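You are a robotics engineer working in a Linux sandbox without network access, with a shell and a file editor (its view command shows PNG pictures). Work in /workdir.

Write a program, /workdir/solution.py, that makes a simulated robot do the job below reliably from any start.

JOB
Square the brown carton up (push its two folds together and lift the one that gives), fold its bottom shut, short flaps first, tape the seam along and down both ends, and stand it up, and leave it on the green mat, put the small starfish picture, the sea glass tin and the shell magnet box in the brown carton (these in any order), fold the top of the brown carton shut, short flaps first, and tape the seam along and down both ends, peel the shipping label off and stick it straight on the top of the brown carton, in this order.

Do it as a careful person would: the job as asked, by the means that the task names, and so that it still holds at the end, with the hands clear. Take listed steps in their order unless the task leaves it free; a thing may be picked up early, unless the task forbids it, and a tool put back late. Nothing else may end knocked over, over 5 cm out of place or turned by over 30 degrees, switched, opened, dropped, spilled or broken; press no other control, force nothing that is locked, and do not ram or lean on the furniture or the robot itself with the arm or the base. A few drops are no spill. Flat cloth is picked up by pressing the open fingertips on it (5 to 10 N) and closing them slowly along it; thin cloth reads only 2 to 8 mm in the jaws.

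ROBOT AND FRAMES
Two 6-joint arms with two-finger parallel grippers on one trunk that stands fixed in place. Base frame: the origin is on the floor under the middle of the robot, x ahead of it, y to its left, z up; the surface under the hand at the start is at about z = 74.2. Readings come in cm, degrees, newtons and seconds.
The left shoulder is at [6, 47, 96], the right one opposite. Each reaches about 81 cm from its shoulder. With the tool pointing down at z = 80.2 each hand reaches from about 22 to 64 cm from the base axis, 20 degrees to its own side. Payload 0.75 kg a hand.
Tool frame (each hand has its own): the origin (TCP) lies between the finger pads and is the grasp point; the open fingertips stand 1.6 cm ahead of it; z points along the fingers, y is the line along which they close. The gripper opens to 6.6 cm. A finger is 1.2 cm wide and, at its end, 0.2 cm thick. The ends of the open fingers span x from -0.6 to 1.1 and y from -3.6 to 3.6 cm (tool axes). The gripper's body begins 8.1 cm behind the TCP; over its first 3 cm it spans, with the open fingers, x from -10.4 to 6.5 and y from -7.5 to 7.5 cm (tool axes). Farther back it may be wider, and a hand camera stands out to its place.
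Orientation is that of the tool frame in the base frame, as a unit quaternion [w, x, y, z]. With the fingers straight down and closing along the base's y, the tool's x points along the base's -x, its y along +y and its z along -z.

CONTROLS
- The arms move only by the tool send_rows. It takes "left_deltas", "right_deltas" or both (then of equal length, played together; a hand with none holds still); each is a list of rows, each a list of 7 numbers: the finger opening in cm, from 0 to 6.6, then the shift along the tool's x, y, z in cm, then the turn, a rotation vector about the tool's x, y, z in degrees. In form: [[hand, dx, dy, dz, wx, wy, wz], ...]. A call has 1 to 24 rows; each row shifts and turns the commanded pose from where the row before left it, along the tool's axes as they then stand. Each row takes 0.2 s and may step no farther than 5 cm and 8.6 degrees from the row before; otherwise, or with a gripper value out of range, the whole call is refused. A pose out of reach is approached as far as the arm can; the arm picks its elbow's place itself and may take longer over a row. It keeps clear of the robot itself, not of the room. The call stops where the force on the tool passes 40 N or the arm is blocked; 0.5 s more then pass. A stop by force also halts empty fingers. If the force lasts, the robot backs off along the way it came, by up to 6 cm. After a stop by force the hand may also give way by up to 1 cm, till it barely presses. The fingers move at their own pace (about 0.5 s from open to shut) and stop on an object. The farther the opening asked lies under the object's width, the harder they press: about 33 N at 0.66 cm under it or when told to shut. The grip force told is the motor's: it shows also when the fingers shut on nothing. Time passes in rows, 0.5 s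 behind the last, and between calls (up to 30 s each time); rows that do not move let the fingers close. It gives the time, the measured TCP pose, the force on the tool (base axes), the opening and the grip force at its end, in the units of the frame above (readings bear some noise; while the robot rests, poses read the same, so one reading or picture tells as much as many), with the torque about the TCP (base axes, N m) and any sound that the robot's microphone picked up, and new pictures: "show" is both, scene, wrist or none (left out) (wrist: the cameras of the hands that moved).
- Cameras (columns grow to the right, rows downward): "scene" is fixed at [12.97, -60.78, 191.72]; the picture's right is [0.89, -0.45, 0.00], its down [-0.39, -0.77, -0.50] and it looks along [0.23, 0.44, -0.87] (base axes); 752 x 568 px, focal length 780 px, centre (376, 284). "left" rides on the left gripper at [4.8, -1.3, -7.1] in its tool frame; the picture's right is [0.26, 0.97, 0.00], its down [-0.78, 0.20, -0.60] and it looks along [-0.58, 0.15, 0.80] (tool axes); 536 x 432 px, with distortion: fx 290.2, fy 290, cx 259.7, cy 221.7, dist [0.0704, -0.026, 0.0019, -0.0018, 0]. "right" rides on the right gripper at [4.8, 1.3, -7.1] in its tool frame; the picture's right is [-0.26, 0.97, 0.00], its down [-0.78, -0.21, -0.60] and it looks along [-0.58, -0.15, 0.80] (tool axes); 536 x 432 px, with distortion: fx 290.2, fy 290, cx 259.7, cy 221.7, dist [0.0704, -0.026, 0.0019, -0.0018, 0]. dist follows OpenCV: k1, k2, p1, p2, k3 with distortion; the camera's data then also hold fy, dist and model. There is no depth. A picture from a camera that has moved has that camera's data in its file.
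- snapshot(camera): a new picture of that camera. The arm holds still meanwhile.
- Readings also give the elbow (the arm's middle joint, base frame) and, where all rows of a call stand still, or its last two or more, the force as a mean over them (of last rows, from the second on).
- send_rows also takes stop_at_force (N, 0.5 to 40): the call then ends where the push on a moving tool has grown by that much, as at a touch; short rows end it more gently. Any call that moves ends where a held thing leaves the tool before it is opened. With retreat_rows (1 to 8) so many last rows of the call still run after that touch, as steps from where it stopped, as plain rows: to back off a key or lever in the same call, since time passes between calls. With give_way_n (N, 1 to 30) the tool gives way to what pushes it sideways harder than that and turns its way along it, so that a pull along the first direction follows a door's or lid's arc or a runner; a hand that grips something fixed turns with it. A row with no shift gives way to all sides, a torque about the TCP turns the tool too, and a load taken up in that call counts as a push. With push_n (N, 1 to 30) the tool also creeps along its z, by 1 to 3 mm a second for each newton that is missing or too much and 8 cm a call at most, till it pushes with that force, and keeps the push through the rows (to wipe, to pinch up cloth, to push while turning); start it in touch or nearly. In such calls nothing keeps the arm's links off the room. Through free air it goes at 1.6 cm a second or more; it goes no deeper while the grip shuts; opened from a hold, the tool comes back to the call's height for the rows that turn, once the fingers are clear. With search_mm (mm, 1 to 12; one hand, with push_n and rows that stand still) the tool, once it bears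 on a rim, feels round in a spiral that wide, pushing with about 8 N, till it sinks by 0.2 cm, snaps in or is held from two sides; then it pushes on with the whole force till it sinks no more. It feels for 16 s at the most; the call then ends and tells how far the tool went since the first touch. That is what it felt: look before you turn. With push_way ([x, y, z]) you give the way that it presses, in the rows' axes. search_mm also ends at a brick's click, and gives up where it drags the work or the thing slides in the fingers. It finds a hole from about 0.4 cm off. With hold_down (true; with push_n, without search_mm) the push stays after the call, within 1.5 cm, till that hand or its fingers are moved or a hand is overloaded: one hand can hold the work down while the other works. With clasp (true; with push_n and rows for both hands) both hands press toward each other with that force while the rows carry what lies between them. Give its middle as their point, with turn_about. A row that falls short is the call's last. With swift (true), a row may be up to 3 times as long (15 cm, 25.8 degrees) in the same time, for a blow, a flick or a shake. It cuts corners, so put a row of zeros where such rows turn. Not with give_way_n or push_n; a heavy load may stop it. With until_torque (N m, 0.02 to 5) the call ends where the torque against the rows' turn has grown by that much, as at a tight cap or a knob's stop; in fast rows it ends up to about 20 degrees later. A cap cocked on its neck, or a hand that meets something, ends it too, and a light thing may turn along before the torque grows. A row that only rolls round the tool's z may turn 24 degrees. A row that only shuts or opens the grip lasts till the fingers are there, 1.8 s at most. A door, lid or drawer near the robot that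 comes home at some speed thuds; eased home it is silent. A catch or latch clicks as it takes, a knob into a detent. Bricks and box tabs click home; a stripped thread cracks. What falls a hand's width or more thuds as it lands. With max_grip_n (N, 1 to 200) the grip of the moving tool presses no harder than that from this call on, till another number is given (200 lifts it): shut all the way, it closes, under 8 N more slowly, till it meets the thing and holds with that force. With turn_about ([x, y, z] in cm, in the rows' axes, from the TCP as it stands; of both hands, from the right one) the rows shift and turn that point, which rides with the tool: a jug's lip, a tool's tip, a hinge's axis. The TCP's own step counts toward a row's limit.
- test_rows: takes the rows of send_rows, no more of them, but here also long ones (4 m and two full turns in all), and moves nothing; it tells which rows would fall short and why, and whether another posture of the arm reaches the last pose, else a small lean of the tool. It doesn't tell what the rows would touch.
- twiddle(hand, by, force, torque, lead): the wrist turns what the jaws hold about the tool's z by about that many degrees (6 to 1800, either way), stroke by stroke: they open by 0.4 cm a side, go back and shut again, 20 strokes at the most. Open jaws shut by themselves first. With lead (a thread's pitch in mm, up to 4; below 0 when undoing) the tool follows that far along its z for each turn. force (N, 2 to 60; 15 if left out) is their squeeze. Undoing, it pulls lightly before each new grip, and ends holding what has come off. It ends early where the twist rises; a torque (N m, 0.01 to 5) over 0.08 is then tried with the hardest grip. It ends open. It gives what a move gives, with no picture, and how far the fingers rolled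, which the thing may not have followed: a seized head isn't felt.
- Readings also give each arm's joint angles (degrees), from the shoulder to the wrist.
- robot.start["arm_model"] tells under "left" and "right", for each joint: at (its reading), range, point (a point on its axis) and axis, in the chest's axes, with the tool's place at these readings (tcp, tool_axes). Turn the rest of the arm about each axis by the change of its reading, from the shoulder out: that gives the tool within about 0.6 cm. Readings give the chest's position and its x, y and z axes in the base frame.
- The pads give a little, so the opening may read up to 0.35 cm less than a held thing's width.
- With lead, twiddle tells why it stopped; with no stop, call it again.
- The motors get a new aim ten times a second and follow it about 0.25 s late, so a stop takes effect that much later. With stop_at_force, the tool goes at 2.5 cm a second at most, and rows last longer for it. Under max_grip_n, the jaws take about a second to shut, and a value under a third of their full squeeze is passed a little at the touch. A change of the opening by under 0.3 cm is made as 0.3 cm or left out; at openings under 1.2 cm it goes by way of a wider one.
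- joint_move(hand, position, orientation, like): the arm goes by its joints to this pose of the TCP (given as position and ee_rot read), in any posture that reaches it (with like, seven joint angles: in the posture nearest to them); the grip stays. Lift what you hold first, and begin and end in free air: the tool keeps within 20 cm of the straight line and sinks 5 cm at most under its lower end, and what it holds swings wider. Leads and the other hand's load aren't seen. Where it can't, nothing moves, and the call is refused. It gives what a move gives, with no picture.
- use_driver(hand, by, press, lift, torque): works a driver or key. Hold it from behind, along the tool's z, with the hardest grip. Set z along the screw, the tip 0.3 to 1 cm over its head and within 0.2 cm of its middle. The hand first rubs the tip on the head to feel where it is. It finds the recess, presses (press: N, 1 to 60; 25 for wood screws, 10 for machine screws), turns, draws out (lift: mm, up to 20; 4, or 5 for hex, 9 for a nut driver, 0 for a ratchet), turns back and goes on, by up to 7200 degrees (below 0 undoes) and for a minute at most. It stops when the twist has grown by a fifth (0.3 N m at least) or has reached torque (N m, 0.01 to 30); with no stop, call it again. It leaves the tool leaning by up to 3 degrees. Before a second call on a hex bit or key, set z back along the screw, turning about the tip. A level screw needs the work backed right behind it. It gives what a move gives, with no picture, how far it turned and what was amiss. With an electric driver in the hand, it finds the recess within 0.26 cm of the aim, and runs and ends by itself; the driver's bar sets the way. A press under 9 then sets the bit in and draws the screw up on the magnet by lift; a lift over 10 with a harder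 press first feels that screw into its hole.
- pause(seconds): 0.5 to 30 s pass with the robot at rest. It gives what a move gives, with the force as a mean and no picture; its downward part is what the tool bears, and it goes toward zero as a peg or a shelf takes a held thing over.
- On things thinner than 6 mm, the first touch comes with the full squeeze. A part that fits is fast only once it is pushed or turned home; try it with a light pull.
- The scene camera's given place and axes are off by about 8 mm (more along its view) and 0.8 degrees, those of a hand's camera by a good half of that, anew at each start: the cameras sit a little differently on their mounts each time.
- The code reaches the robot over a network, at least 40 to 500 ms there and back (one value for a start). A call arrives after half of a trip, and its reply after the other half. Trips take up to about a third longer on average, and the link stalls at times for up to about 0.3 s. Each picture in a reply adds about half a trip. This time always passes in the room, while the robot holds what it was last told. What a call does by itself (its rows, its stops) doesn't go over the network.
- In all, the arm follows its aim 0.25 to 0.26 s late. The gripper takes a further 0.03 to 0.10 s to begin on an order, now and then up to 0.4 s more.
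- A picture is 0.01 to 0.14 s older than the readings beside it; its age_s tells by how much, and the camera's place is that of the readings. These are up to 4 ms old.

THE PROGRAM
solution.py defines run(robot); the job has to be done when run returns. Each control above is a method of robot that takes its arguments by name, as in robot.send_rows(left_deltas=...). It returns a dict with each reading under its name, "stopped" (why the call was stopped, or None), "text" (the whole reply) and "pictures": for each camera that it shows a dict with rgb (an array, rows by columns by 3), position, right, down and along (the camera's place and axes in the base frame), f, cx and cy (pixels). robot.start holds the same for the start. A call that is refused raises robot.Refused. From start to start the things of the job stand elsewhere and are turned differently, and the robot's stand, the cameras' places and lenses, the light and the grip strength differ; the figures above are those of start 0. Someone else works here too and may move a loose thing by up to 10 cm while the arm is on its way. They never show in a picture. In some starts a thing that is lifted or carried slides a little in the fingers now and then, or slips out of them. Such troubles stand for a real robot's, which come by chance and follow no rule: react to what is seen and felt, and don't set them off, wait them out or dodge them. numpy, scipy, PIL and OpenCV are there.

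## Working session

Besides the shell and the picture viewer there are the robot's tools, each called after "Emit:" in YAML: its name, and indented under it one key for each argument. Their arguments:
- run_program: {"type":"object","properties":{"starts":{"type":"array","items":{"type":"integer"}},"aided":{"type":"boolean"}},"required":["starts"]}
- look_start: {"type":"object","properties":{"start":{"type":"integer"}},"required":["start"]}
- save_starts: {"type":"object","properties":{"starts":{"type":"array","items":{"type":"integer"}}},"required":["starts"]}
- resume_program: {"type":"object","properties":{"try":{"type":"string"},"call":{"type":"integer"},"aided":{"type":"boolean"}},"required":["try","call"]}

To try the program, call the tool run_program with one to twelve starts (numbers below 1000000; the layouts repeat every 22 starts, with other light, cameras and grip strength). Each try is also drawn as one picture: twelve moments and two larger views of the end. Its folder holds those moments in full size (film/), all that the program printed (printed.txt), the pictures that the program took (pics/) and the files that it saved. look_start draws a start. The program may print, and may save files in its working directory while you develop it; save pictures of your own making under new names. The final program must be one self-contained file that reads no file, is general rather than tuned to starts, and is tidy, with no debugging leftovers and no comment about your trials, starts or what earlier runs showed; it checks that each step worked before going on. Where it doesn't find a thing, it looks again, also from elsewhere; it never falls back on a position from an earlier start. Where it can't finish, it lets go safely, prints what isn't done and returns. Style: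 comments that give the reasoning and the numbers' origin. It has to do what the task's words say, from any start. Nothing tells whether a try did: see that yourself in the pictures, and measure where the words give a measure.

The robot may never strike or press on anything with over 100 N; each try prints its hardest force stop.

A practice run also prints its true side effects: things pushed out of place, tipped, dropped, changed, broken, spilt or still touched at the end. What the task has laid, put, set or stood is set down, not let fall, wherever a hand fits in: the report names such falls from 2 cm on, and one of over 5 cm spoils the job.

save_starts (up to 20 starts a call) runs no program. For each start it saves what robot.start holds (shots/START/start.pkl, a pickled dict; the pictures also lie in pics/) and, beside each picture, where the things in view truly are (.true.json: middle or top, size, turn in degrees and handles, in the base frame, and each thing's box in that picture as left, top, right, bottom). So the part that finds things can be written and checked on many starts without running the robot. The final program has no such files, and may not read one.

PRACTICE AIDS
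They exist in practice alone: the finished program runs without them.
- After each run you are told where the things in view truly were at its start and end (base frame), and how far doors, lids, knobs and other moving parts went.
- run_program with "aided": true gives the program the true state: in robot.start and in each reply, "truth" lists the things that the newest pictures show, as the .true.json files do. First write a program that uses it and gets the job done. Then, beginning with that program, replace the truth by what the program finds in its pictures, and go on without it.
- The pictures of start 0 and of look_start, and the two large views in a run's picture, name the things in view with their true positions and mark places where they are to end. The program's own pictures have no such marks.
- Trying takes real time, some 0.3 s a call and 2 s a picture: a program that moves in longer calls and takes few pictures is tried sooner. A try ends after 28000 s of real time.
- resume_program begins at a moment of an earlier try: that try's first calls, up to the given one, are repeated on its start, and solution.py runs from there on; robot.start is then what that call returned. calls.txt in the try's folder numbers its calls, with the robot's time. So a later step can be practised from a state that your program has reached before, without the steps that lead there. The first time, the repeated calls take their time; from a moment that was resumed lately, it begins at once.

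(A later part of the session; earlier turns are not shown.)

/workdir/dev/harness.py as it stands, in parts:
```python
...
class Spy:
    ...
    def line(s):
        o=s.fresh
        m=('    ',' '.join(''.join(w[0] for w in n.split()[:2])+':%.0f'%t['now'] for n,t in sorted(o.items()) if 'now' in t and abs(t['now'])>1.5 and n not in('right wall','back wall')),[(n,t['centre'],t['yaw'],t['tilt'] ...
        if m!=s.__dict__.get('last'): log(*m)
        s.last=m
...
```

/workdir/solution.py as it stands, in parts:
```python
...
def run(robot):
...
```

```bash
cd /workdir && for f in dev/harness.py dev/x0.py dev/x2.py dev/x3.py dev/x4.py dev/mk.sh dev/dry.py dev/lg.sh dev/mont.py; do echo "=== $f"; cat $f; done
```

```text
=== dev/harness.py
# ======================= DEV HARNESS =======================
import pickle, time, traceback
np.set_printoptions(precision=2, suppress=True, linewidth=200)
def log(*a):
    with open('log.txt','a') as f: print(*a,file=f)
class Spy:
    def __init__(s,robot,n=0):
        s._r=robot; s.start=robot.start; s.Refused=robot.Refused; s.n=n; s.tr={}; s.job=None; s.verbose=True; s.watch=('brown carton',); s.seen(robot.start)
    def seen(s,o):
        s.fresh={t['name'].replace('brown carton ',''):t for t in o.get('truth',[])}; s.tr.update(s.fresh)
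    def line(s):
        o=s.fresh
        m=('    ',' '.join(''.join(w[0] for w in n.split()[:2])+':%.0f'%t['now'] for n,t in sorted(o.items()) if 'now' in t and abs(t['now'])>1.5 and n not in('right wall','back wall')),[(n,t['centre'],t['yaw'],t['tilt']) for n,t in o.items() if n in s.watch])
        if m!=s.__dict__.get('last'): log(*m)
        s.last=m
    def __getattr__(s,name):
        def call(**kw):
            o=getattr(s._r,name)(**kw); s.n+=1; s.seen(o)
            for l in o['text'].split('\n'):
                if l and not l.startswith(('left_','right_','chest','time','left joints','right joints','taken','stopped','stops so far')): log(s.n,'!!',l[:220])
            if name=='send_rows' and not o.get('stopped'):
                with open('jd.txt','a') as f:
                    for a in s.job.arms:
                        if a.name+'_deltas' in kw: print(a.side,*a.follow(a.q,[a.sent])[0][0],*np.delete(o[a.name+'_joint angles'],2),*o[a.name+'_wrist_force'],*o[a.name+'_torque'],file=f)
            if o.get('stopped'): log(s.n,'STOP',o['stopped'][:130])
            if s.verbose and name=='send_rows' and not s.__dict__.get('quiet'):
                out=''
                for a in s.job.arms:
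                    if a.name+'_deltas' in kw:
                        p=vec(*o[a.name+'_position']); out+=' %s%s e%s F%s g%.1f'%(a.name[0],np.round(p,1),np.round(p-a.aim[:3,3],1),np.round(o[a.name+'_wrist_force']).astype(int),o[a.name+'_gripper_width'])
                log(s.n,out)
            if s.fresh and s.verbose: s.line()
            return o
        return call
def ckpt(j,name):
    d={k:v for k,v in j.__dict__.items() if k not in('robot','reply')}
    pickle.dump((j.robot.n,j.robot.tr,flat(d,j)),open('ck_%s.pkl'%name,'wb')); log('== ckpt',name,'call',j.robot.n)
def flat(v,j):
    if isinstance(v,dict): return {k:flat(x,j) for k,x in v.items()}
    if isinstance(v,(list,tuple)): return type(v)(flat(x,j) for x in v)
    if hasattr(v,'__dict__') and type(v).__name__ in globals(): return {'__cls':type(v).__name__,'__id':id(v),**flat(v.__dict__,j)}
    return v
def unflat(v,seen):
    if isinstance(v,dict) and '__cls' in v:
        if v['__id'] not in seen:
            o=seen[v['__id']]=object.__new__(globals()[v['__cls']]); o.__dict__.update({k:unflat(x,seen) for k,x in v.items() if not k.startswith('__')})
        return seen[v['__id']]
    if isinstance(v,dict): return {k:unflat(x,seen) for k,x in v.items()}
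    if isinstance(v,(list,tuple)): return type(v)(unflat(x,seen) for x in v)
    return v
def begin(robot,cls,tr=None,name=None):
    spy=Spy(robot); j=cls(spy); spy.job=j
    if tr:
        spy.n,t,d=pickle.load(open('/workdir/runs/%s/ck_%s.pkl'%(tr,name),'rb')); spy.tr={**t,**spy.tr}; j.__dict__.update(unflat(d,{}))
        for a in j.arms: a.__dict__.update({**Arm(a.name).__dict__,**a.__dict__})
    return j
def snap(j,c='scene'): return j.robot.snapshot(camera=c)

def hush(f):
    def g(s,*a,**k):
        q=s.robot.__dict__.get('quiet'); s.robot.quiet=True
        try: return f(s,*a,**k)
        finally: s.robot.quiet=q
    return g
Mover.travel=hush(Mover.travel); Mover.settle=hush(Mover.settle)
=== dev/x0.py
PARK=vec(-60,-15,125,0,55,0)
class Job(Mover):
    boxes=[]
    def obstacles(s): return s.boxes
def square(j):
    L,R=j.arms; tr=j.robot.tr
    c=tr['brown carton']; C=pose([*c['centre'][:2],74.2],rot(Z,c['yaw'])); u,v=C[:3,0],C[:3,1]
    P=lambda *a: place(C,vec(*a))
    Rt=lambda t: axes(-Z*cos(t)+u*sin(t),x=-v)
    tip=lambda a: place(inv(C),place(a.read,TIP))
    j.travel(L,tip_at(P(-12,0,3),Rt(45)),grip=0); j.travel(R,tip_at(P(27.3,0,3),Rt(-45)),grip=0); j.settle(L,R)
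    j.go({L:tip_at(P(-11.7,0,-0.3),Rt(45)),R:tip_at(P(27,0,0.5),Rt(-45))},0.5); j.settle(R); log(tip(L),tip(R))
    j.go({L:tip_at(P(-9.8,0,-0.3),Rt(45)),R:tip_at(P(23.5,0,0.6),Rt(-45))},0.4); log(tip(L),tip(R))
    j.go({R:tip_at(P(23.3,0,3),Rt(-45))},0.4,show='scene'); log(tip(L),tip(R))
    arc=lambda a,r: tip_at(P(11+r*cos(a),0,r*sin(a)),Rt(-45))
    j.go({R:[arc(20,13.5),arc(30,14.2)],L:[tip_at(P(-10.6,0,-0.1),Rt(45))]*2},0.7,show='scene')
    j.go({R:[arc(a,14.6) for a in (45,60,75,92)]},0.7,show='scene'); log(tip(L),tip(R))
    ckpt(j,'square')
    Lp=lambda be: tip_at(P(11-21.9*cos(be),0,21.9*sin(be)+0.3),Rt(45+be/4)); Rp=lambda be: tip_at(P(10.7,0,15),Rt(-45-be/4))
    bs=(6,12,20,28,36,42); j.go({L:[Lp(b) for b in bs],R:[Rp(b) for b in bs]},0.7,show='scene')
    bs=(30,15,5,0); j.go({L:[Lp(b) for b in bs],R:[Rp(b) for b in bs]},0.7,show='scene')
    j.go({R:shifted(R.aim,u*4+Z*0.3)},0.6); j.go({R:shifted(R.aim,u*6+Z*4),L:shifted(L.aim,-u*4+Z*6)},1.5,show='scene')
    ckpt(j,'over')
def flip(j,W=(40,-8),hd=145):
    L,R=j.arms; tr=j.robot.tr
    c=tr['brown carton']; C=pose([*c['centre'][:2],74.2],rot(Z,c['yaw'])); u,v=C[:3,0],C[:3,1]
    bw=place(inv(C),tr['back wall']['centre']); P=lambda *a: place(C,vec(*a))
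    j.boxes=[(C@pose([2.6,0,7.4]),vec(13.8,12.2,7.5))]; j.travel(R,PARK)
    Rg=max([axes(rot(Z,-30)@v,y=s*Z) for s in (1,-1)],key=lambda R:R[:,0]@u)
    G=pose(P(bw[0]-3,-10.3,bw[2]),Rg)
    mid=pose(P(bw[0]/2,0,7.7),C[:3,:3]); H=inv(mid)@G
    end=pose([*W,74.2+12.1],rot(Z,hd-180)@rot(X,-90))
    path=[shifted(blend(mid,end,t),Z*h)@H for t,h in ((0,7),(0.2,11),(0.4,11),(0.6,10),(0.8,8),(1,5))]
    j.travel(L,shifted(G,-v*5),then=[G]+path,grip=4); j.settle(L)
    j.go({L:G},1); j.set_grip(0,L,show='scene')
    j.go({L:path[:2]},2,5,show='scene'); j.go({L:path[2:]},2,5,show='scene'); j.settle(L)
    j.go({L:shifted(end,-Z*0.2)@H},0.6,show='scene'); j.set_grip(4,L); j.go({L:L.aim@pose([0,0,-6])},show='scene')
    j.boxes=[(end,vec(13.8,12.2,7.5))]; j.travel(L,PARK); snap(j); ckpt(j,'flip')
def upright(j,th=None):
    tr=j.robot.tr; c=tr['brown carton']; th=th or tr['left wall']['now']
    u=rot(Z,c['yaw'])@X; w=np.cross(Z,u); d=u*cos(th)+w*sin(th); n=u*sin(th)-w*cos(th)
    return vec(*c['centre'])+7.6*d+Z*4.8,u,w,d,n
def insist(j,arms,gain=0.8,n=2,lim=8,**kw):
    for _ in range(n):
        for a in arms: a.trim=np.clip(a.trim+gain*(a.q-a.q_read),-lim,lim)
        j.play({a:[a.q]*2 for a in arms},**kw)
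RO=vec(14.15,-5.1,0); DOWN=np.diag([-1.,1,-1])
def gunpose(p,t,phi):
    R=np.column_stack([-Z,-t,np.cross(Z,t)])@rot(Z,-phi)
    return pose(p-R@RO,R)
def pickgun(j,x=-3.5,al=10):
    R=j.right; g=j.robot.tr['blue tape gun']; G=j.G0=pose(g['centre'],rot(Z,g['yaw']))
    j.H=pose([x,-1.7,-0.3],rot(Y,-al)@DOWN@rot(Z,180))
    M=G@j.H; j.travel(R,shifted(M,Z*8),then=[M],grip=4.5); j.settle(R); j.go({R:shifted(M,Z*3)},1); j.settle(R); j.go({R:M},0.7); j.settle(R)
    j.set_grip(0,R,max_grip_n=200,show='both'); log(j.robot.tr['blue tape gun'])
GUNBALLS=np.array([(3.9,0.8,0,6.3),(14.15,-5.1,0,2.8),(10,-3,0,3.5),(-8,-1.7,0,2),(-11,-1.7,0,2),(-14,-1.7,0,2)])
def gunload(j): j.right.load=np.column_stack([place(inv(j.H),GUNBALLS[:,:3]),GUNBALLS[:,3]]); j.right.point=place(inv(j.H),RO); j.right.weight=4; j.right.balance=place(inv(j.H),vec(2,-0.5,0))
def guntruth(j):
    g=j.robot.tr['blue tape gun']; R=j.right; G=R.read@inv(j.H)
    c=vec(*g['centre']); a=G[:3,:3]@vec(9.38,1.66,0); b=c-g['handles'][0]
    ax=np.cross(unit(a),unit(b)); Rm=rot(ax,np.degrees(np.arcsin(norm(ax))))@G[:3,:3]
    return pose(c,Rm)
def gs(j,c='scene'):
    snap(j,c); G=guntruth(j); O,u,w,d,n=upright(j); C=pose(O,axes(Z,x=u)); g=inv(C)@G
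    log('     roller',place(g,RO),'phi %.0f'%heading((-g[2,0],-g[0,0])),'slip',rot_log((inv(j.right.read@inv(j.H))@G)[:3,:3]).round(0),'' if 'blue tape gun' in j.robot.fresh else 'STALE')
    for k,t in j.robot.fresh.items():
        if 'tape' in k and k!='blue tape gun': log(t)
def look(arm,eye,target,up=Z):
    s=arm.side; Cm=pose((4.8,-1.3*s,-7.1),axes(vec(-0.58,0.15*s,0.8),x=vec(0.26*s,0.97,0)))
    best=[]
    for r in range(0,360,30):
        M=pose(eye,axes(target-eye,y=-up)@rot(Z,r))@inv(Cm); q,m=arm.posture([M])
        best.append((min(m,8)*100-np.abs((q-arm.q)*SWEEP).sum(),r,M))
    return max(best,key=lambda b:b[0])[2]
=== dev/x2.py
def run(robot):
    j=begin(robot,Job,'021_start7','flip'); L,R=j.arms
    O,u,w,d,n=upright(j)
    def P(arm,a,n=u,r=5.3,up=0):
        s=arm.side; h=O-s*u*11-Z*0.4; m=n*s; ww=np.cross(Z,n)
        t=np.interp(a,(0,60,135),(3,8,18)); side=-s*np.interp(a,(0,90),(20,10))
        z=-Z*cos(t)+m*sin(t)+ww*sin(side)
        back=np.interp(a,(0,45,70,90),(0,-0.5,0.3,0.5))
        return tip_at(h+(Z*cos(a)+m*sin(a))*r+(Z*sin(a)-m*cos(a))*back+Z*up,axes(z,x=s*ww))
    for arm in j.arms: j.travel(arm,P(arm,0,n,up=4),then=[P(arm,a) for a in (0,45,90,135)],grip=4)
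    j.settle(L,R); j.go({a:P(a,0,n) for a in j.arms},1); j.set_grip(0,L,R,max_grip_n=10); snap(j)
    j.go({a:P(a,0,rot(Z,2)@u) for a in j.arms},1,2,show='both')
    for a in (12,25,40,55,70,90,110,125,140):
        j.go({arm:[P(arm,a-7),P(arm,a)] for arm in j.arms},0.7,show='both' if a in(25,55,90,140) else 'none')
    j.go({arm:[P(arm,a) for a in (110,90,60,30)] for arm in j.arms},1,show='both')
    j.travel(R,PARK); j.travel(L,PARK); snap(j); ckpt(j,'short')
=== dev/x3.py
def run(robot):
    j=begin(robot,Job,'029_start7','short'); L,R=j.arms; j.robot.n=74
    O,u,w,d,n=upright(j); j.O,j.u,j.w=O,u,w
    def P(arm,a,r=5.5,back=0.5,up=0):
        s=arm.side; m=-w*s; h=O-m*7.5
        t=np.interp(a,(0,90),(45,40))
        z=-Z*cos(t)+(rot(Z,60 if s>0 else 0)@m)*sin(t)
        return tip_at(h+(Z*cos(a)+m*sin(a))*r+(Z*sin(a)-m*cos(a))*back+Z*up,axes(z,x=Z*(-1 if s>0 else 1)))
    j.travel(R,PARK)
    for arm in j.arms: j.travel(arm,P(arm,0,back=3),then=[P(arm,a) for a in (0,45,90)],grip=0)
    j.settle(L,R); snap(j); ckpt(j,'prelong')
    for a in (0,10,20,30,45,60,75,90):
        j.go({arm:[P(arm,a)] for arm in j.arms},0.5,show='scene')
    ckpt(j,'long')
    j.go({arm:[P(arm,a) for a in (70,50,30,10)] for arm in j.arms},1,show='scene')
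    ckpt(j,'released')
=== dev/x4.py
def run(robot):
    j=begin(robot,Job,'038_start7','edge'); L,R=j.arms
    O,u,w=j.O,j.u,j.w
    O2,u,w,d,n=upright(j); O=O2*vec(1,1,0)+O*Z
    G=lambda a,c,phi: gunpose(O+u*a+Z*c,-u,phi)@j.H
    def g(): gs(j)
    j.go({R:G(-13.8,-0.5,-65)},0.4,4,push={R:Z*0}); g()
    a=-13.8+j.feel(R,u,4); log('wall',a); g()
    j.go({R:G(a,-6,-65)},0.4,4,push={R:u*5}); g(); ckpt(j,'down')
    for phi in (-50,-43,-36,-29,-22):
        j.go({R:G(a,-6,phi)},0.4,3); g()
    j.go({R:G(a-3,-6,-22)},0.5,3,push={R:Z*0}); g()
    j.go({R:G(a-6,-6,-22)},0.5,3); g()
    j.go({R:G(a-9,-5,-22)},0.5,3); g()
    j.go({R:G(a-12,-4,-22)},0.5,3); g()
    j.go({R:shifted(R.aim,Z*12),L:shifted(L.aim,Z*8+w*5)},push={L:Z*0}); ckpt(j,'cut')
    j.go({R:shifted(R.aim,vec(10,-18,0))}); snap(j)
    j.travel(L,look(L,O+w*8+Z*6-u*27,O-u*11-Z*3),grip=6.6); snap(j,'left')
=== dev/mk.sh
#!/bin/bash
cd /workdir; cat src/a_geom.py src/b_arm.py dev/harness.py dev/x0.py "$@" > solution.py; python3 -m py_compile solution.py
=== dev/dry.py
import runpy,pickle,sys,os,numpy as np
os.chdir('/workdir/tmp'); open('log.txt','w')
S=runpy.run_path('/workdir/solution.py'); g=S['run'].__globals__
class Fake:
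    Refused=KeyError
    def __init__(s): 
        s.start=pickle.load(open('/workdir/shots/7/start.pkl','rb')); import json
        s.start['truth']=[] if len(sys.argv)<2 else json.load(open('/workdir/shots/7/pics/000_scene.true.json'))['things']
    def __getattr__(s,n):
        def f(**k):
            o=dict(s.start); o['text']=''; o['truth']=[]
            for a in J[0].arms:
                M=a.aim; x,y,z,w=g['Rotation'].from_matrix(M[:3,:3]).as_quat()
                o[a.name+'_position']=M[:3,3]; o[a.name+'_ee_rot']=[w,x,y,z]; o[a.name+'_joint angles']=np.insert(a.q,2,0); o[a.name+'_gripper_width']=a.grip
            return o
        return f
J=[]; b=g['begin']
def begin(*a,**k): J.append(b(*a,**k)); return J[0]
g['begin']=begin
try: S['run'](Fake()); print('dry ok')
except Exception:
    import traceback; print(''.join(traceback.format_exc().splitlines(True)[3:])[-900:])
=== dev/lg.sh
#!/bin/bash
# compact log of the latest run (or given)
D=${1:-$(ls -d runs/*/ | tail -1)}
sed "s/\[('brown carton', /C/; s/('blue tape gun', /G/; s/'//g; s/: /:/g; s/, /,/g; s/  */ /g; s/\[ /[/g" $D/log.txt | cut -c1-${W:-170}
=== dev/mont.py
import sys,numpy as np
from PIL import Image,ImageDraw
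# mont.py out cols scale files...
out,cols,sc=sys.argv[1],int(sys.argv[2]),float(sys.argv[3])
ims=[]
for f in sys.argv[4:]:
    crop=None
    if '@' in f: f,c=f.split('@'); crop=tuple(int(v) for v in c.split(','))
    im=Image.open(f).convert('RGB')
    if crop: im=im.crop(crop)
    im=im.resize((int(im.width*sc),int(im.height*sc)),Image.BICUBIC); ImageDraw.Draw(im).text((3,3),f.split('/')[-1],fill=(255,255,0)); ims.append(im)
w=max(i.width for i in ims); h=max(i.height for i in ims)
M=Image.new('RGB',(w*cols,h*((len(ims)+cols-1)//cols)))
for k,i in enumerate(ims): M.paste(i,(k%cols*w,k//cols*h))
M.save(out)
```

```bash
cd /workdir && for n in 029 030 033 035 038; do echo "=== $n"; f=$(ls -d runs/${n}_*)/solution.py; python3 - "$f" <<'E'
import sys
s=open(sys.argv[1]).read()
i=s.rfind('def run(robot)')
print(s[i:])
E
done; ls runs; ls runs/039_start7
```

```text
=== 029
def run(robot):
    j=begin(robot,Job); L,R=j.arms
    for a in j.arms: a.grip=0; j.anchor(a)
    O,u,w,d,n=upright(j); j.O,j.u,j.w=O,u,w
    def P(arm,a,r=4.5,up=0):
        s=arm.side; h=O-s*u*11-Z*0.4-s*w*2.3; m=u*s
        t=12; side=-s*22
        z=-Z*cos(t)+m*sin(t)+w*sin(side)
        return tip_at(h+(Z*cos(a)+m*sin(a))*r+(Z*sin(a)-m*cos(a))*0.3+Z*up,axes(z,x=s*w))
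    j.go({arm:[P(arm,50),P(arm,70),P(arm,90)] for arm in j.arms},0.7,show='scene')
    for a in (100,115,130,140,150):
        j.go({arm:[P(arm,a)] for arm in j.arms},0.5); insist(j,j.arms,n=1,show='both' if a==150 else 'scene')
    for a in j.arms: a.trim*=0
    j.go({arm:[P(arm,a) for a in (130,110,90,60,30)] for arm in j.arms},1,show='scene')
    j.go({a:shifted(a.aim,Z*7-a.side*u*3) for a in j.arms},show='scene')
    j.boxes=[(pose(O-Z*4.8,axes(Z,x=u)),vec(11.5,8,12.3))]
    ckpt(j,'short')

=== 030
def run(robot):
    j=begin(robot,Job,'029_start7','short'); L,R=j.arms; j.robot.n=74
    O,u,w,d,n=upright(j); j.O,j.u,j.w=O,u,w
    def P(arm,a,r=5.5,back=0.5,up=0):
        s=arm.side; m=-w*s; h=O-m*7.5
        t=np.interp(a,(0,90),(45,40))
        z=-Z*cos(t)+(rot(Z,60 if s>0 else 0)@m)*sin(t)
        return tip_at(h+(Z*cos(a)+m*sin(a))*r+(Z*sin(a)-m*cos(a))*back+Z*up,axes(z,x=Z*(-1 if s>0 else 1)))
    j.travel(R,PARK)
    for arm in j.arms: j.travel(arm,P(arm,0,back=3),then=[P(arm,a) for a in (0,45,90)],grip=0)
    j.settle(L,R); snap(j); ckpt(j,'prelong')
    for a in (0,10,20,30,45,60,75,90):
        j.go({arm:[P(arm,a)] for arm in j.arms},0.5,show='scene')
    ckpt(j,'long')
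    j.go({arm:[P(arm,a) for a in (70,50,30,10)] for arm in j.arms},1,show='scene')
    ckpt(j,'released')

=== 033
def run(robot):
    j=begin(robot,Job,'030_start7','long'); L,R=j.arms
    O,u,w,d,n=upright(j); j.O,j.u,j.w=O,u,w
    Rh=axes(-Z*cos(45)+u*sin(45),x=-Z)
    P=lambda a,b,c: tip_at(O+u*a+w*b+Z*c,Rh)
    C=pose(O,axes(Z,x=u)); tip=lambda: place(inv(C),place(L.read,TIP))
    j.press({R:-Z*7})
    j.go({L:shifted(L.aim,Z*9+w*3)},1.5,show='scene')
    O,u,w,d,n=upright(j); C=pose(O,axes(Z,x=u))
    L.grip=6.6; j.go({L:P(-7.5,1.2,8)},2); j.settle(L); j.go({L:P(-7.5,1.2,3)},0.7,show='both'); log(tip())
    j.go({L:[P(-7.5,0.3,1.5),P(-7.5,0,0.6)]},0.4,push={L:-Z*20},show='both'); log(tip())
    j.go({R:shifted(R.aim,Z*5-w*4)},1.5,push={R:Z*0},show='scene'); log(tip())
    j.boxes=[(pose(O-Z*8.5,axes(Z,x=u)),vec(11.5,8,9.5)),(pose((78.7,-18.6,87.3),rot(Z,-94)),vec(21,8,14))]
    ckpt(j,'held')
    j.travel(R,PARK); snap(j)
    pickgun(j); gunload(j); ckpt(j,'gripped')
    j.go({R:shifted(R.aim,Z*20)},1.5,show='scene')
    O,u,w,d,n=upright(j); j.O,j.u,j.w=O,u,w; C=pose(O,axes(Z,x=u))
    goal=gunpose(O+u*15+Z*3,-u,10)@j.H
    path=[gunpose(O+u*12.5-Z*5,-u,60)@j.H,gunpose(O+u*12+Z*1.5,-u,10)@j.H,gunpose(O-u*11+Z*1.5,-u,-20)@j.H,gunpose(O-u*12.5-Z*5,-u,-70)@j.H]
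    j.travel(R,goal,then=path); j.settle(R); snap(j); log(R.q,R.q_read)
    log(inv(R.read@inv(j.H))@guntruth(j), place(inv(C),place(guntruth(j),RO)))
    ckpt(j,'ready')

=== 035
def run(robot):
    j=begin(robot,Job,'033_start7','ready'); L,R=j.arms
    O,u,w=j.O,j.u,j.w
    j.H=inv(guntruth(j))@R.read; gunload(j); R.trim*=0
    G=lambda a,c,phi: gunpose(O+u*a+Z*c,-u,phi)@j.H
    j.go({R:G(14,-5,55)},1.5,5); j.settle(R); gs(j)
    j.go({R:G(12.4,-5,55)},0.4,push={R:-u*4}); gs(j)
    j.go({R:G(12.4,-2.5,55)},0.4,push={R:-u*4+Z*2}); gs(j)
    j.go({R:G(12.4,2.5,45)},0.5,push={R:Z*3}); gs(j)
    j.go({R:G(11,2.5,0)},0.4,4,push={R:Z*1-u*2}); gs(j)
    j.go({R:G(9,1.5,-15)},0.4,4,push={R:-Z*6-u*2}); gs(j)
    j.go({R:G(5,1.5,-15)},0.5,4); gs(j)
    j.go({R:G(1,1.5,-15)},0.5,4,show='both'); gs(j)
    ckpt(j,'half')
    j.go({L:shifted(L.aim,Z*6-u*6)},1,push={L:Z*0}); gs(j)
    j.go({L:look(L,O+w*14+Z*18-u*10,O)},3,show='wrist')
    ckpt(j,'free')

=== 038
def run(robot):
    j=begin(robot,Job,'035_start7','free'); L,R=j.arms
    O,u,w=j.O,j.u,j.w
    O2,u,w,d,n=upright(j); O=O2*vec(1,1,0)+O*Z
    Rh=axes(-Z*cos(45)+unit(u-w)*sin(45),x=-Z)
    j.go({L:shifted(L.aim,w*5+Z*3)})
    j.travel(L,tip_at(O+w*5.5+Z*4,Rh),grip=0); j.settle(L)
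    j.go({L:tip_at(O+w*5.5+Z*0.5,Rh)},0.7); j.press({L:-Z*14})
    G=lambda a,c,phi: gunpose(O+u*a+Z*c,-u,phi)@j.H
    def g(): gs(j)
    R.trim*=0
    j.go({R:G(-5,1.4,-15)},0.5,4,push={R:-Z*6}); gs(j)
    j.go({R:G(-10,1.4,-30)},0.5,4); gs(j); ckpt(j,'edge')
    j.go({R:G(-12.8,0.8,-45)},0.4,4,push={R:-Z*3}); g()
    j.go({R:G(-12.4,-1,-60)},0.4,4,push={R:u*4}); g()
    j.go({R:G(-12.4,-6,-60)},0.4,4); g(); ckpt(j,'down')
    for phi in (-50,-43,-36,-29,-22):
        j.go({R:G(-12.4,-6,phi)},0.4,3); g()
    j.go({R:G(-17,-3,-22)},0.5,3,push={R:Z*0}); g()
    j.go({R:shifted(R.aim,Z*12),L:shifted(L.aim,Z*8+w*5)},push={L:Z*0}); ckpt(j,'cut')
    j.go({R:shifted(R.aim,vec(5,-28,0))}); snap(j)
    j.travel(L,look(L,O+w*8+Z*6-u*27,O-u*11-Z*3),grip=6.6); snap(j,'left')

002_start1
003_start0
004_start7
005_start7
006_start7
007_start7
008_start7
009_start7
010_start7
011_start7
012_start7
013_start7
014_start7
015_start7
016_start7
017_start7
018_start7
019_start7
020_start0
020_start7
021_start7
022_start7
023_start7
024_start7
025_start7
026_start7
027_start7
028_start7
029_start7
030_start7
031_start7
032_start7
033_start7
034_start7
035_start7
036_start7
037_start7
038_start7
039_start7
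calls.txt
ck_cut.pkl
ck_down.pkl
film
film.png
jd.txt
log.txt
pics
printed.txt
solution.py
```

View /workdir/start0/pics/000_scene.png

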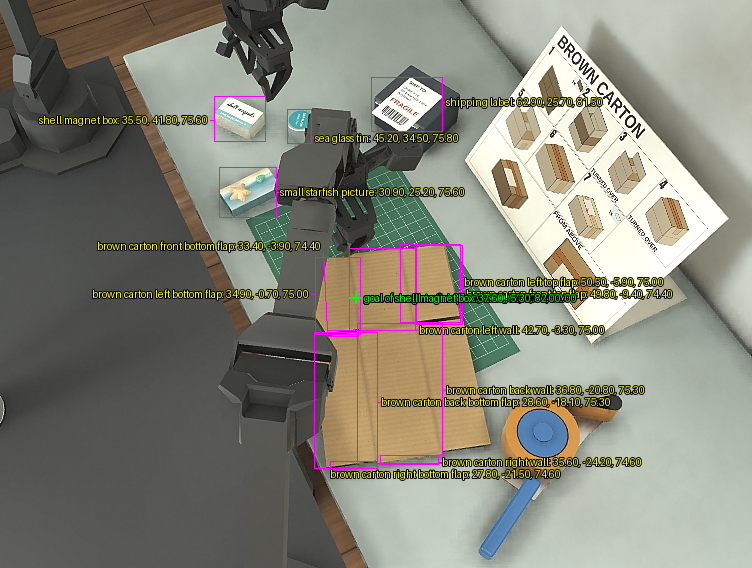

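View /workdir/runs/039_start7/film.png

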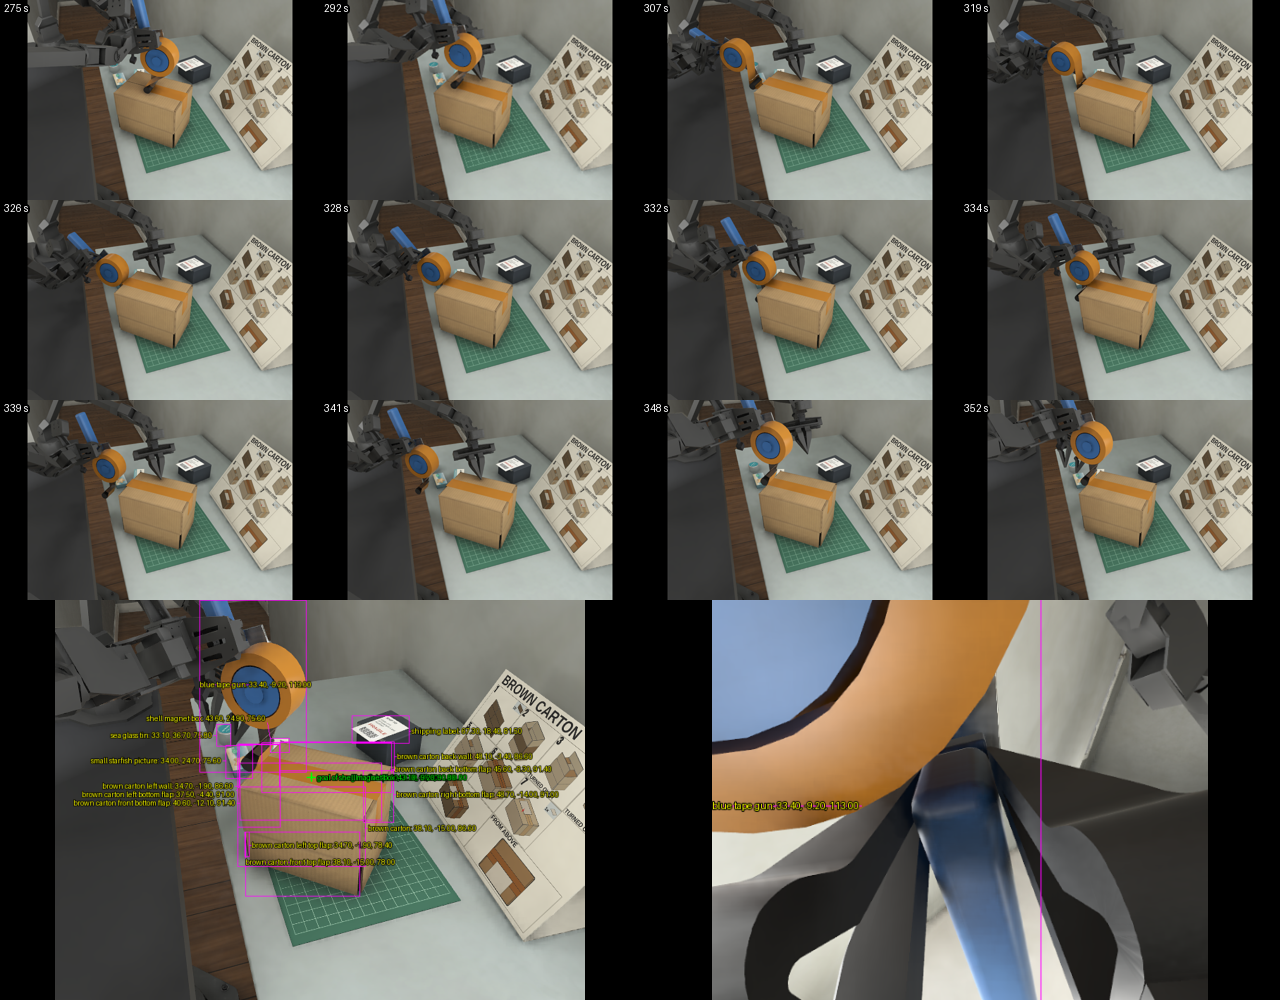

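```bash
cd /workdir && cat runs/039_start7/printed.txt | tail -30; ls runs/039_start7/pics | tail -5; python3 - <<'E'
import json
d=json.load(open('shots/7/pics/000_scene.true.json'))
for t in d['things']: print(t)
E
cat shots/7/pics/000_scene.json
```

```text
220_scene.png
223_scene.json
223_scene.png
225_left.json
225_left.png
{'name': 'brown carton', 'centre': [47.6, -3.5, 74.4], 'size': [22.0, 9.6, 0.4], 'yaw': -98.0, 'tilt': 0, 'foot_top_z': [74.2, 74.5]}
{'name': 'green mat', 'top': [47.8, -6.5, 74.2], 'size': [44.0, 30.0], 'yaw': -90.0}
{'name': 'small starfish picture', 'centre': [34.0, 24.7, 75.6], 'size': [10.0, 5.2, 3.2], 'yaw': -88.0, 'tilt': 0, 'foot_top_z': [74.0, 77.2], 'box': [242, 206, 285, 253]}
{'name': 'brown carton inside', 'top': [43.4, -2.9, 82.0], 'size': [20.8, 13.8], 'yaw': -98.0}
{'name': 'sea glass tin', 'centre': [33.1, 36.7, 75.8], 'size': [5.4, 5.4, 3.6], 'yaw': 51.0, 'tilt': 0, 'foot_top_z': [74.0, 77.6], 'box': [229, 176, 261, 207]}
{'name': 'shell magnet box', 'centre': [43.6, 24.9, 75.6], 'size': [8.0, 5.0, 3.2], 'yaw': -105.0, 'tilt': 0, 'foot_top_z': [74.0, 77.2], 'box': [301, 196, 332, 237]}
{'name': 'shipping label', 'centre': [67.3, 18.4, 81.5], 'size': [7.6, 11.4, 0.0], 'yaw': -74.0, 'tilt': 0, 'foot_top_z': [81.4, 81.6], 'box': [421, 164, 502, 203]}
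{'name': 'brown carton left bottom flap', 'centre': [39.9, 1.1, 75.0], 'handles': [[36.6, -0.8, 75.1]], 'moves': 'turns', 'axis': [-0.14, -0.99, 0.03], 'pivot': [43.7, 0.6, 75.0], 'now': 0.0, 'shut_open': [90.0, 0.0], 'box': [301, 276, 365, 344]}
{'name': 'brown carton back bottom flap', 'centre': [37.0, -17.1, 75.3], 'handles': [[33.5, -20.3, 75.3]], 'moves': 'turns', 'axis': [-0.14, -0.99, 0.0], 'pivot': [40.7, -17.7, 75.3], 'now': 0.0, 'shut_open': [90.0, 0.0], 'box': [307, 339, 391, 480]}
{'name': 'brown carton front bottom flap', 'centre': [39.0, -2.3, 74.4], 'handles': [[36.6, 1.7, 74.4]], 'moves': 'turns', 'axis': [0.14, 0.99, 0.0], 'pivot': [42.8, -2.8, 74.4], 'now': 0.0, 'shut_open': [90.0, 0.0], 'box': [299, 283, 361, 381]}
{'name': 'brown carton right bottom flap', 'centre': [36.9, -20.7, 74.6], 'handles': [[34.2, -17.9, 74.6]], 'moves': 'turns', 'axis': [0.14, 0.99, -0.03], 'pivot': [40.6, -21.2, 74.6], 'now': -0.0, 'shut_open': [90.0, 0.0], 'box': [328, 470, 391, 482]}
{'name': 'brown carton left wall', 'centre': [48.1, 0.0, 75.0], 'moves': 'turns', 'axis': [-0.99, 0.14, 0.0], 'pivot': [47.0, -7.4, 75.1], 'now': 2.0, 'shut_open': [90.0, 0.0], 'box': [349, 269, 428, 337]}
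{'name': 'brown carton back wall', 'centre': [45.5, -18.3, 75.3], 'moves': 'turns', 'axis': [-0.99, 0.14, 0.0], 'pivot': [44.0, -29.2, 75.1], 'now': 178.0, 'shut_open': [90.0, 0.0], 'box': [361, 329, 477, 473]}
{'name': 'brown carton right wall', 'centre': [45.0, -21.8, 74.6], 'moves': 'turns', 'axis': [-0.99, 0.14, 0.0], 'pivot': [46.1, -14.4, 74.5], 'now': 2.0, 'shut_open': [90.0, 0.0], 'box': [394, 461, 473, 474]}
{'name': 'brown carton left top flap', 'centre': [56.2, -1.1, 75.0], 'handles': [[59.2, -1.5, 75.0]], 'moves': 'turns', 'axis': [0.14, 0.99, -0.03], 'pivot': [52.4, -0.6, 75.0], 'now': 0.0, 'shut_open': [90.0, 0.0], 'box': [407, 264, 480, 329]}
{'name': 'label feeder', 'centre': [69.8, 19.1, 77.7], 'size': [12.0, 11.8, 7.5], 'yaw': -74.0, 'tilt': 0, 'foot_top_z': [74.0, 81.5], 'box': [427, 157, 522, 239]}
{"position": [24.18, -70.78, 137.31], "right": [0.9494, -0.314, 0.0], "down": [-0.1959, -0.5924, -0.7814], "along": [0.2454, 0.7419, -0.624], "f": 668.6, "cx": 376.0, "cy": 284.0, "age_s": 0.042}
```

```bash
cd /workdir && python3 dev/mont.py tmp/m.png 5 0.42 $(for i in $(seq 0 19); do echo shots/$i/pics/000_scene.png; done) && python3 - <<'E'
import json
for i in range(20):
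    d=json.load(open(f'shots/{i}/pics/000_scene.true.json')); T={t['name']:t for t in d['things']}
    c=json.load(open(f'shots/{i}/pics/000_scene.json'))
    f=lambda n:('%3.0f,%3.0f/%4.0f'%(*T[n].get('centre',T[n].get('top'))[:2],T[n]['yaw'])) if n in T else '     -      '
    print('%2d'%i,[round(v) for v in c['position']],round(c['f']),'mat',f('green mat')[:7],'C',f('brown carton'),'st',f('small starfish picture'),'tin',f('sea glass tin')[:7],'mag',f('shell magnet box'),'lab',f('shipping label'))
E
```

```text
 0 [13, -61, 192] 780 mat  43, -2 C  42, -7/-109 st  31, 25/-174 tin  45, 34 mag  36, 42/ -58 lab  63, 26/ -67
 1 [4, -66, 182] 780 mat  43, -2 C  47, -4/ -98 st  38, 25/  41 tin  33, 38 mag  48, 40/ 144 lab  65, 28/ -97
 2 [20, -57, 149] 721 mat  43, -2 C  44,  7/-109 st  28, 34/  99 tin  62, 44 mag  42, 32/ -44 lab  59, 29/ -95
 3 [32, -50, 155] 700 mat  43, -2 C      -       st  28, 28/  35 tin  40, 40 mag  47, 27/ 166 lab  67, 26/-105
 4 [26, -40, 157] 515 mat  43, -2 C      -       st  35, 29/ 162 tin      -  mag  38, 40/-152 lab  52, 29/ -79
 5 [-25, 88, 223] 780 mat  43, -2 C  43, -4/ -95 st  41, 29/   2 tin  28, 44 mag  45, 39/ -61 lab  58, 28/-101
 6 [13, 84, 187] 780 mat  43, -2 C  38, -3/-108 st  34, 31/ -16 tin  32, 42 mag  53, 42/ -60 lab  60, 28/-117
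 7 [24, -71, 137] 669 mat  48, -6 C  48, -4/ -98 st  34, 25/ -88 tin  33, 37 mag  44, 25/-105 lab  67, 18/ -74
 8 [25, -48, 158] 701 mat  43, -2 C      -       st  39, 36/  94 tin  28, 28 mag  54, 34/  95 lab  66, 25/ -74
 9 [17, -51, 166] 703 mat  38, -2 C  39,  5/-100 st  24, 28/   3 tin  33, 40 mag  53, 42/ 115 lab  48, 29/ -91
10 [-27, 82, 223] 780 mat  48, -6 C  47, -1/ -96 st  47, 26/ -17 tin  65, 40 mag  38, 36/ 125 lab  60, 26/ -97
11 [29, -56, 158] 659 mat  48, -6 C  46, -2/ -84 st  49, 43/-138 tin  40, 27 mag  51, 28/ -33 lab  63, 26/ -68
12 [14, 72, 144] 684 mat  48, -6 C  49, -4/ -92 st  51, 25/-150 tin  34, 22 mag  49, 42/ -93 lab  66, 23/ -88
13 [-35, 94, 217] 780 mat  38, -2 C  38,  3/ -83 st  37, 29/  48 tin  24, 47 mag  38, 43/   3 lab  54, 31/ -97
14 [36, -71, 136] 711 mat  43, -2 C  40, -3/ -93 st  26, 41/  90 tin  30, 30 mag  59, 40/ -13 lab  58, 28/ -95
15 [-3, 59, 185] 780 mat  48, -6 C  44, -5/-108 st  45, 23/ -11 tin  34, 25 mag  44, 32/ 165 lab  58, 26/ -56
16 [13, 68, 139] 650 mat  48, -6 C  46, -0/-100 st  46, 24/-167 tin  30, 37 mag  45, 35/ -84 lab  58, 26/ -86
17 [10, -71, 184] 780 mat  48, -6 C  46, -0/ -97 st  65, 37/-107 tin  32, 31 mag  50, 37/  76 lab  69, 21/ -96
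18 [22, -43, 159] 637 mat  43, -2 C  48,  4/-104 st  40, 33/ -62 tin  40, 45 mag  28, 31/ 142 lab  56, 29/-113
19 [22, -60, 148] 712 mat  43, -2 C  46,  6/-113 st  43, 29/-148 tin  35, 42 mag  30, 26/ 100 lab  58, 31/ -81
```

View /workdir/tmp/m.png

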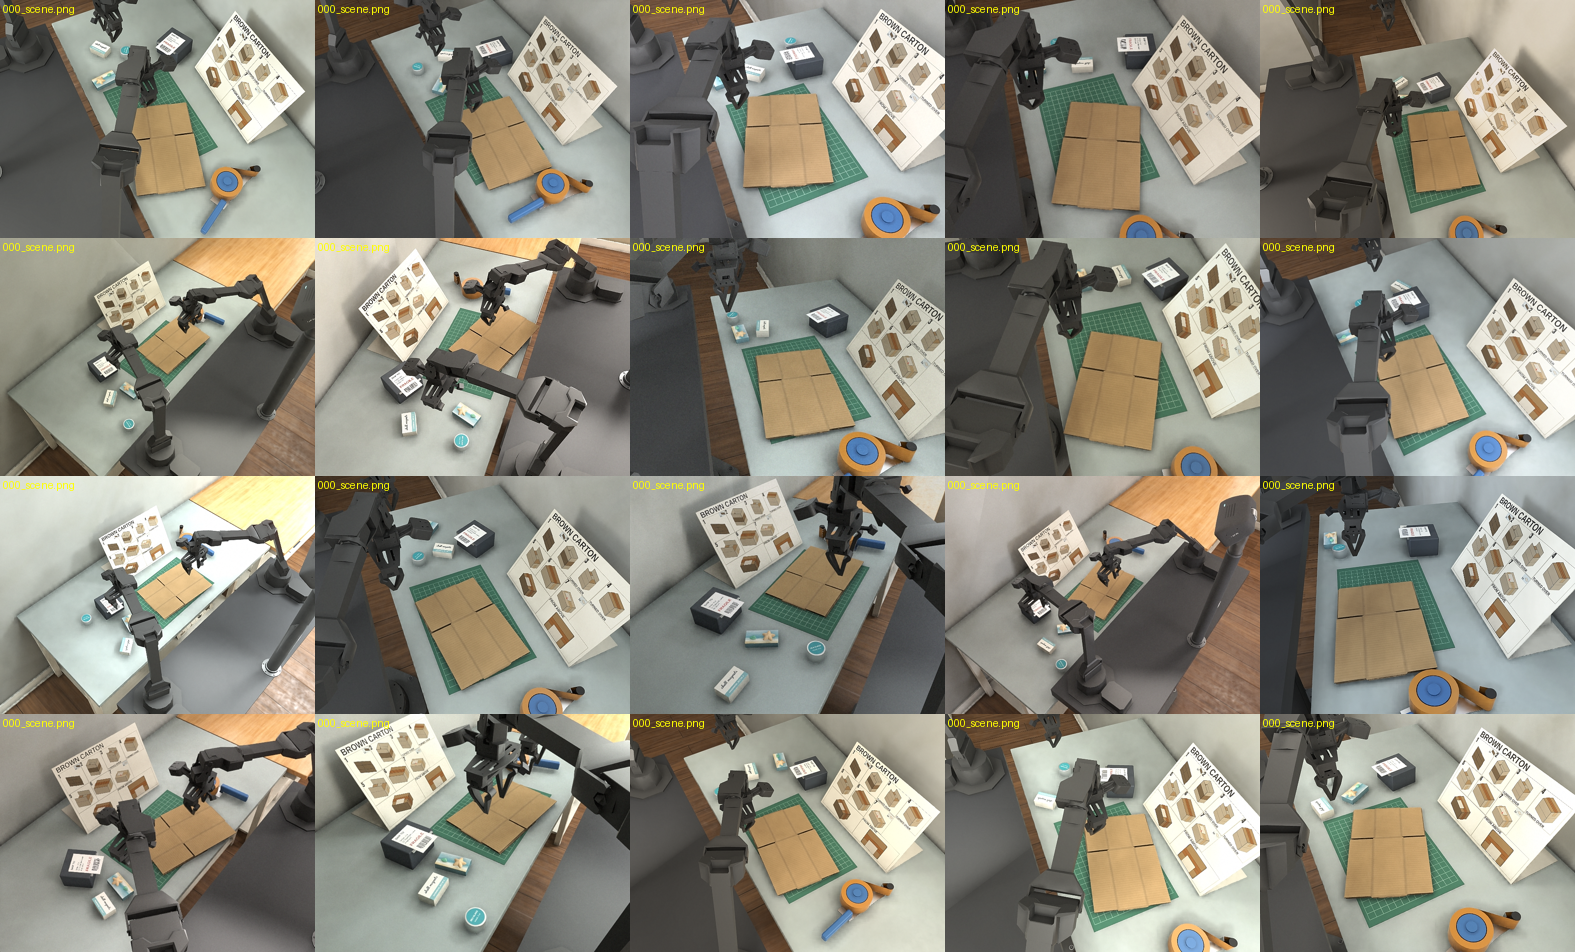

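```bash
cd /workdir && sed -n '/^class Cam/,/^class Bot/p' dev/lib.py | head -60; grep -h -i -m1 -E "leaflet|card'|instruction" runs/*/log.txt | head; cat > tmp/top.py <<'E'
import json,cv2,numpy as np
tiles=[]
for i in range(20):
    c=json.load(open(f'shots/{i}/pics/000_scene.json')); im=cv2.imread(f'shots/{i}/pics/000_scene.png')
    ys,xs=np.meshgrid(np.linspace(55,-65,360),np.linspace(90,15,225))
    P=np.stack([xs,ys,np.full_like(xs,74.)],-1)-c['position']
    z=P@c['along']; u=c['cx']+c['f']*(P@c['right'])/z; v=c['cy']+c['f']*(P@c['down'])/z
    t=cv2.remap(im,u.astype('f4'),v.astype('f4'),cv2.INTER_LINEAR)
    for x in (60,70): cv2.line(t,(0,int((90-x)*3)),(360,int((90-x)*3)),(0,0,255),1)
    for y in (-40,-20,0,20): cv2.line(t,(int((55-y)*3),0),(int((55-y)*3),8),(0,0,255),1)
    cv2.putText(t,str(i),(3,20),0,0.7,(0,255,255),2); tiles.append(t)
cv2.imwrite('tmp/m.png',np.vstack([np.hstack(tiles[k:k+4]) for k in range(0,20,4)]))
E
python3 tmp/top.py
```

```text
class Cam:
    def __init__(s,d,M=None):
        s.img=d.get('rgb'); s.f=V(d['f'],d.get('fy',d['f'])); s.c=V(d['cx'],d['cy'])
        s.k=np.array(d.get('dist',[0,0,0,0,0]),float)
        R=Rot.from_matrix(np.column_stack([d['right'],d['down'],d['along']])).as_matrix()
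        s.M=T(d['position'],R) if M is None else M
    def px(s,P,M=None):
        M=s.M if M is None else M
        c=(np.asarray(P,float)-M[:3,3])@M[:3,:3]
        z=np.maximum(c[...,2],1e-3); x=np.clip(c[...,0]/z,-1.6,1.6); y=np.clip(c[...,1]/z,-1.4,1.4); r=x*x+y*y; k=s.k
        g=1+k[0]*r+k[1]*r*r+k[4]*r**3
        return np.stack([x*g+2*k[2]*x*y+k[3]*(r+2*x*x),y*g+k[2]*(r+2*y*y)+2*k[3]*x*y],-1)*s.f+s.c
    def ray(s,uv):
        uv=np.asarray(uv,float); K=np.array([[s.f[0],0,s.c[0]],[0,s.f[1],s.c[1]],[0,0,1]])
        n=cv2.undistortPoints(uv.reshape(-1,1,2),K,s.k).reshape(uv.shape)
        return np.concatenate([n,np.ones(uv.shape[:-1]+(1,))],-1)@s.M[:3,:3].T
    def at_z(s,uv,z):
        d=s.ray(uv); return s.M[:3,3]+d*((z-s.M[2,3])/d[...,2:])
    def top(s,x0,x1,y0,y1,z,res=0.1):
        xs=np.arange(x1,x0,-res); ys=np.arange(y1,y0,-res)
        P=np.stack(np.broadcast_arrays(xs[:,None],ys[None,:],z),-1); uv=s.px(P).astype(np.float32)
        return cv2.remap(s.img,uv[...,0],uv[...,1],cv2.INTER_CUBIC)
def loadcam(f):
    d=json.load(open(f+'.json')); d['rgb']=cv2.imread(f+'.png')[:,:,::-1].copy(); return Cam(d)
def mix(A,B,t): return T(A[:3,3]*(1-t)+B[:3,3]*t,A[:3,:3]@rotv(logR(A[:3,:3].T@B[:3,:3])*t))
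def gap(A,B): return np.linalg.norm(A[:3,3]-B[:3,3]),np.linalg.norm(logR(A[:3,:3].T@B[:3,:3]))
LOG=[]
def log(*a):
    with open('log.txt','a') as f: print(*a,file=f)
class Bot:
```

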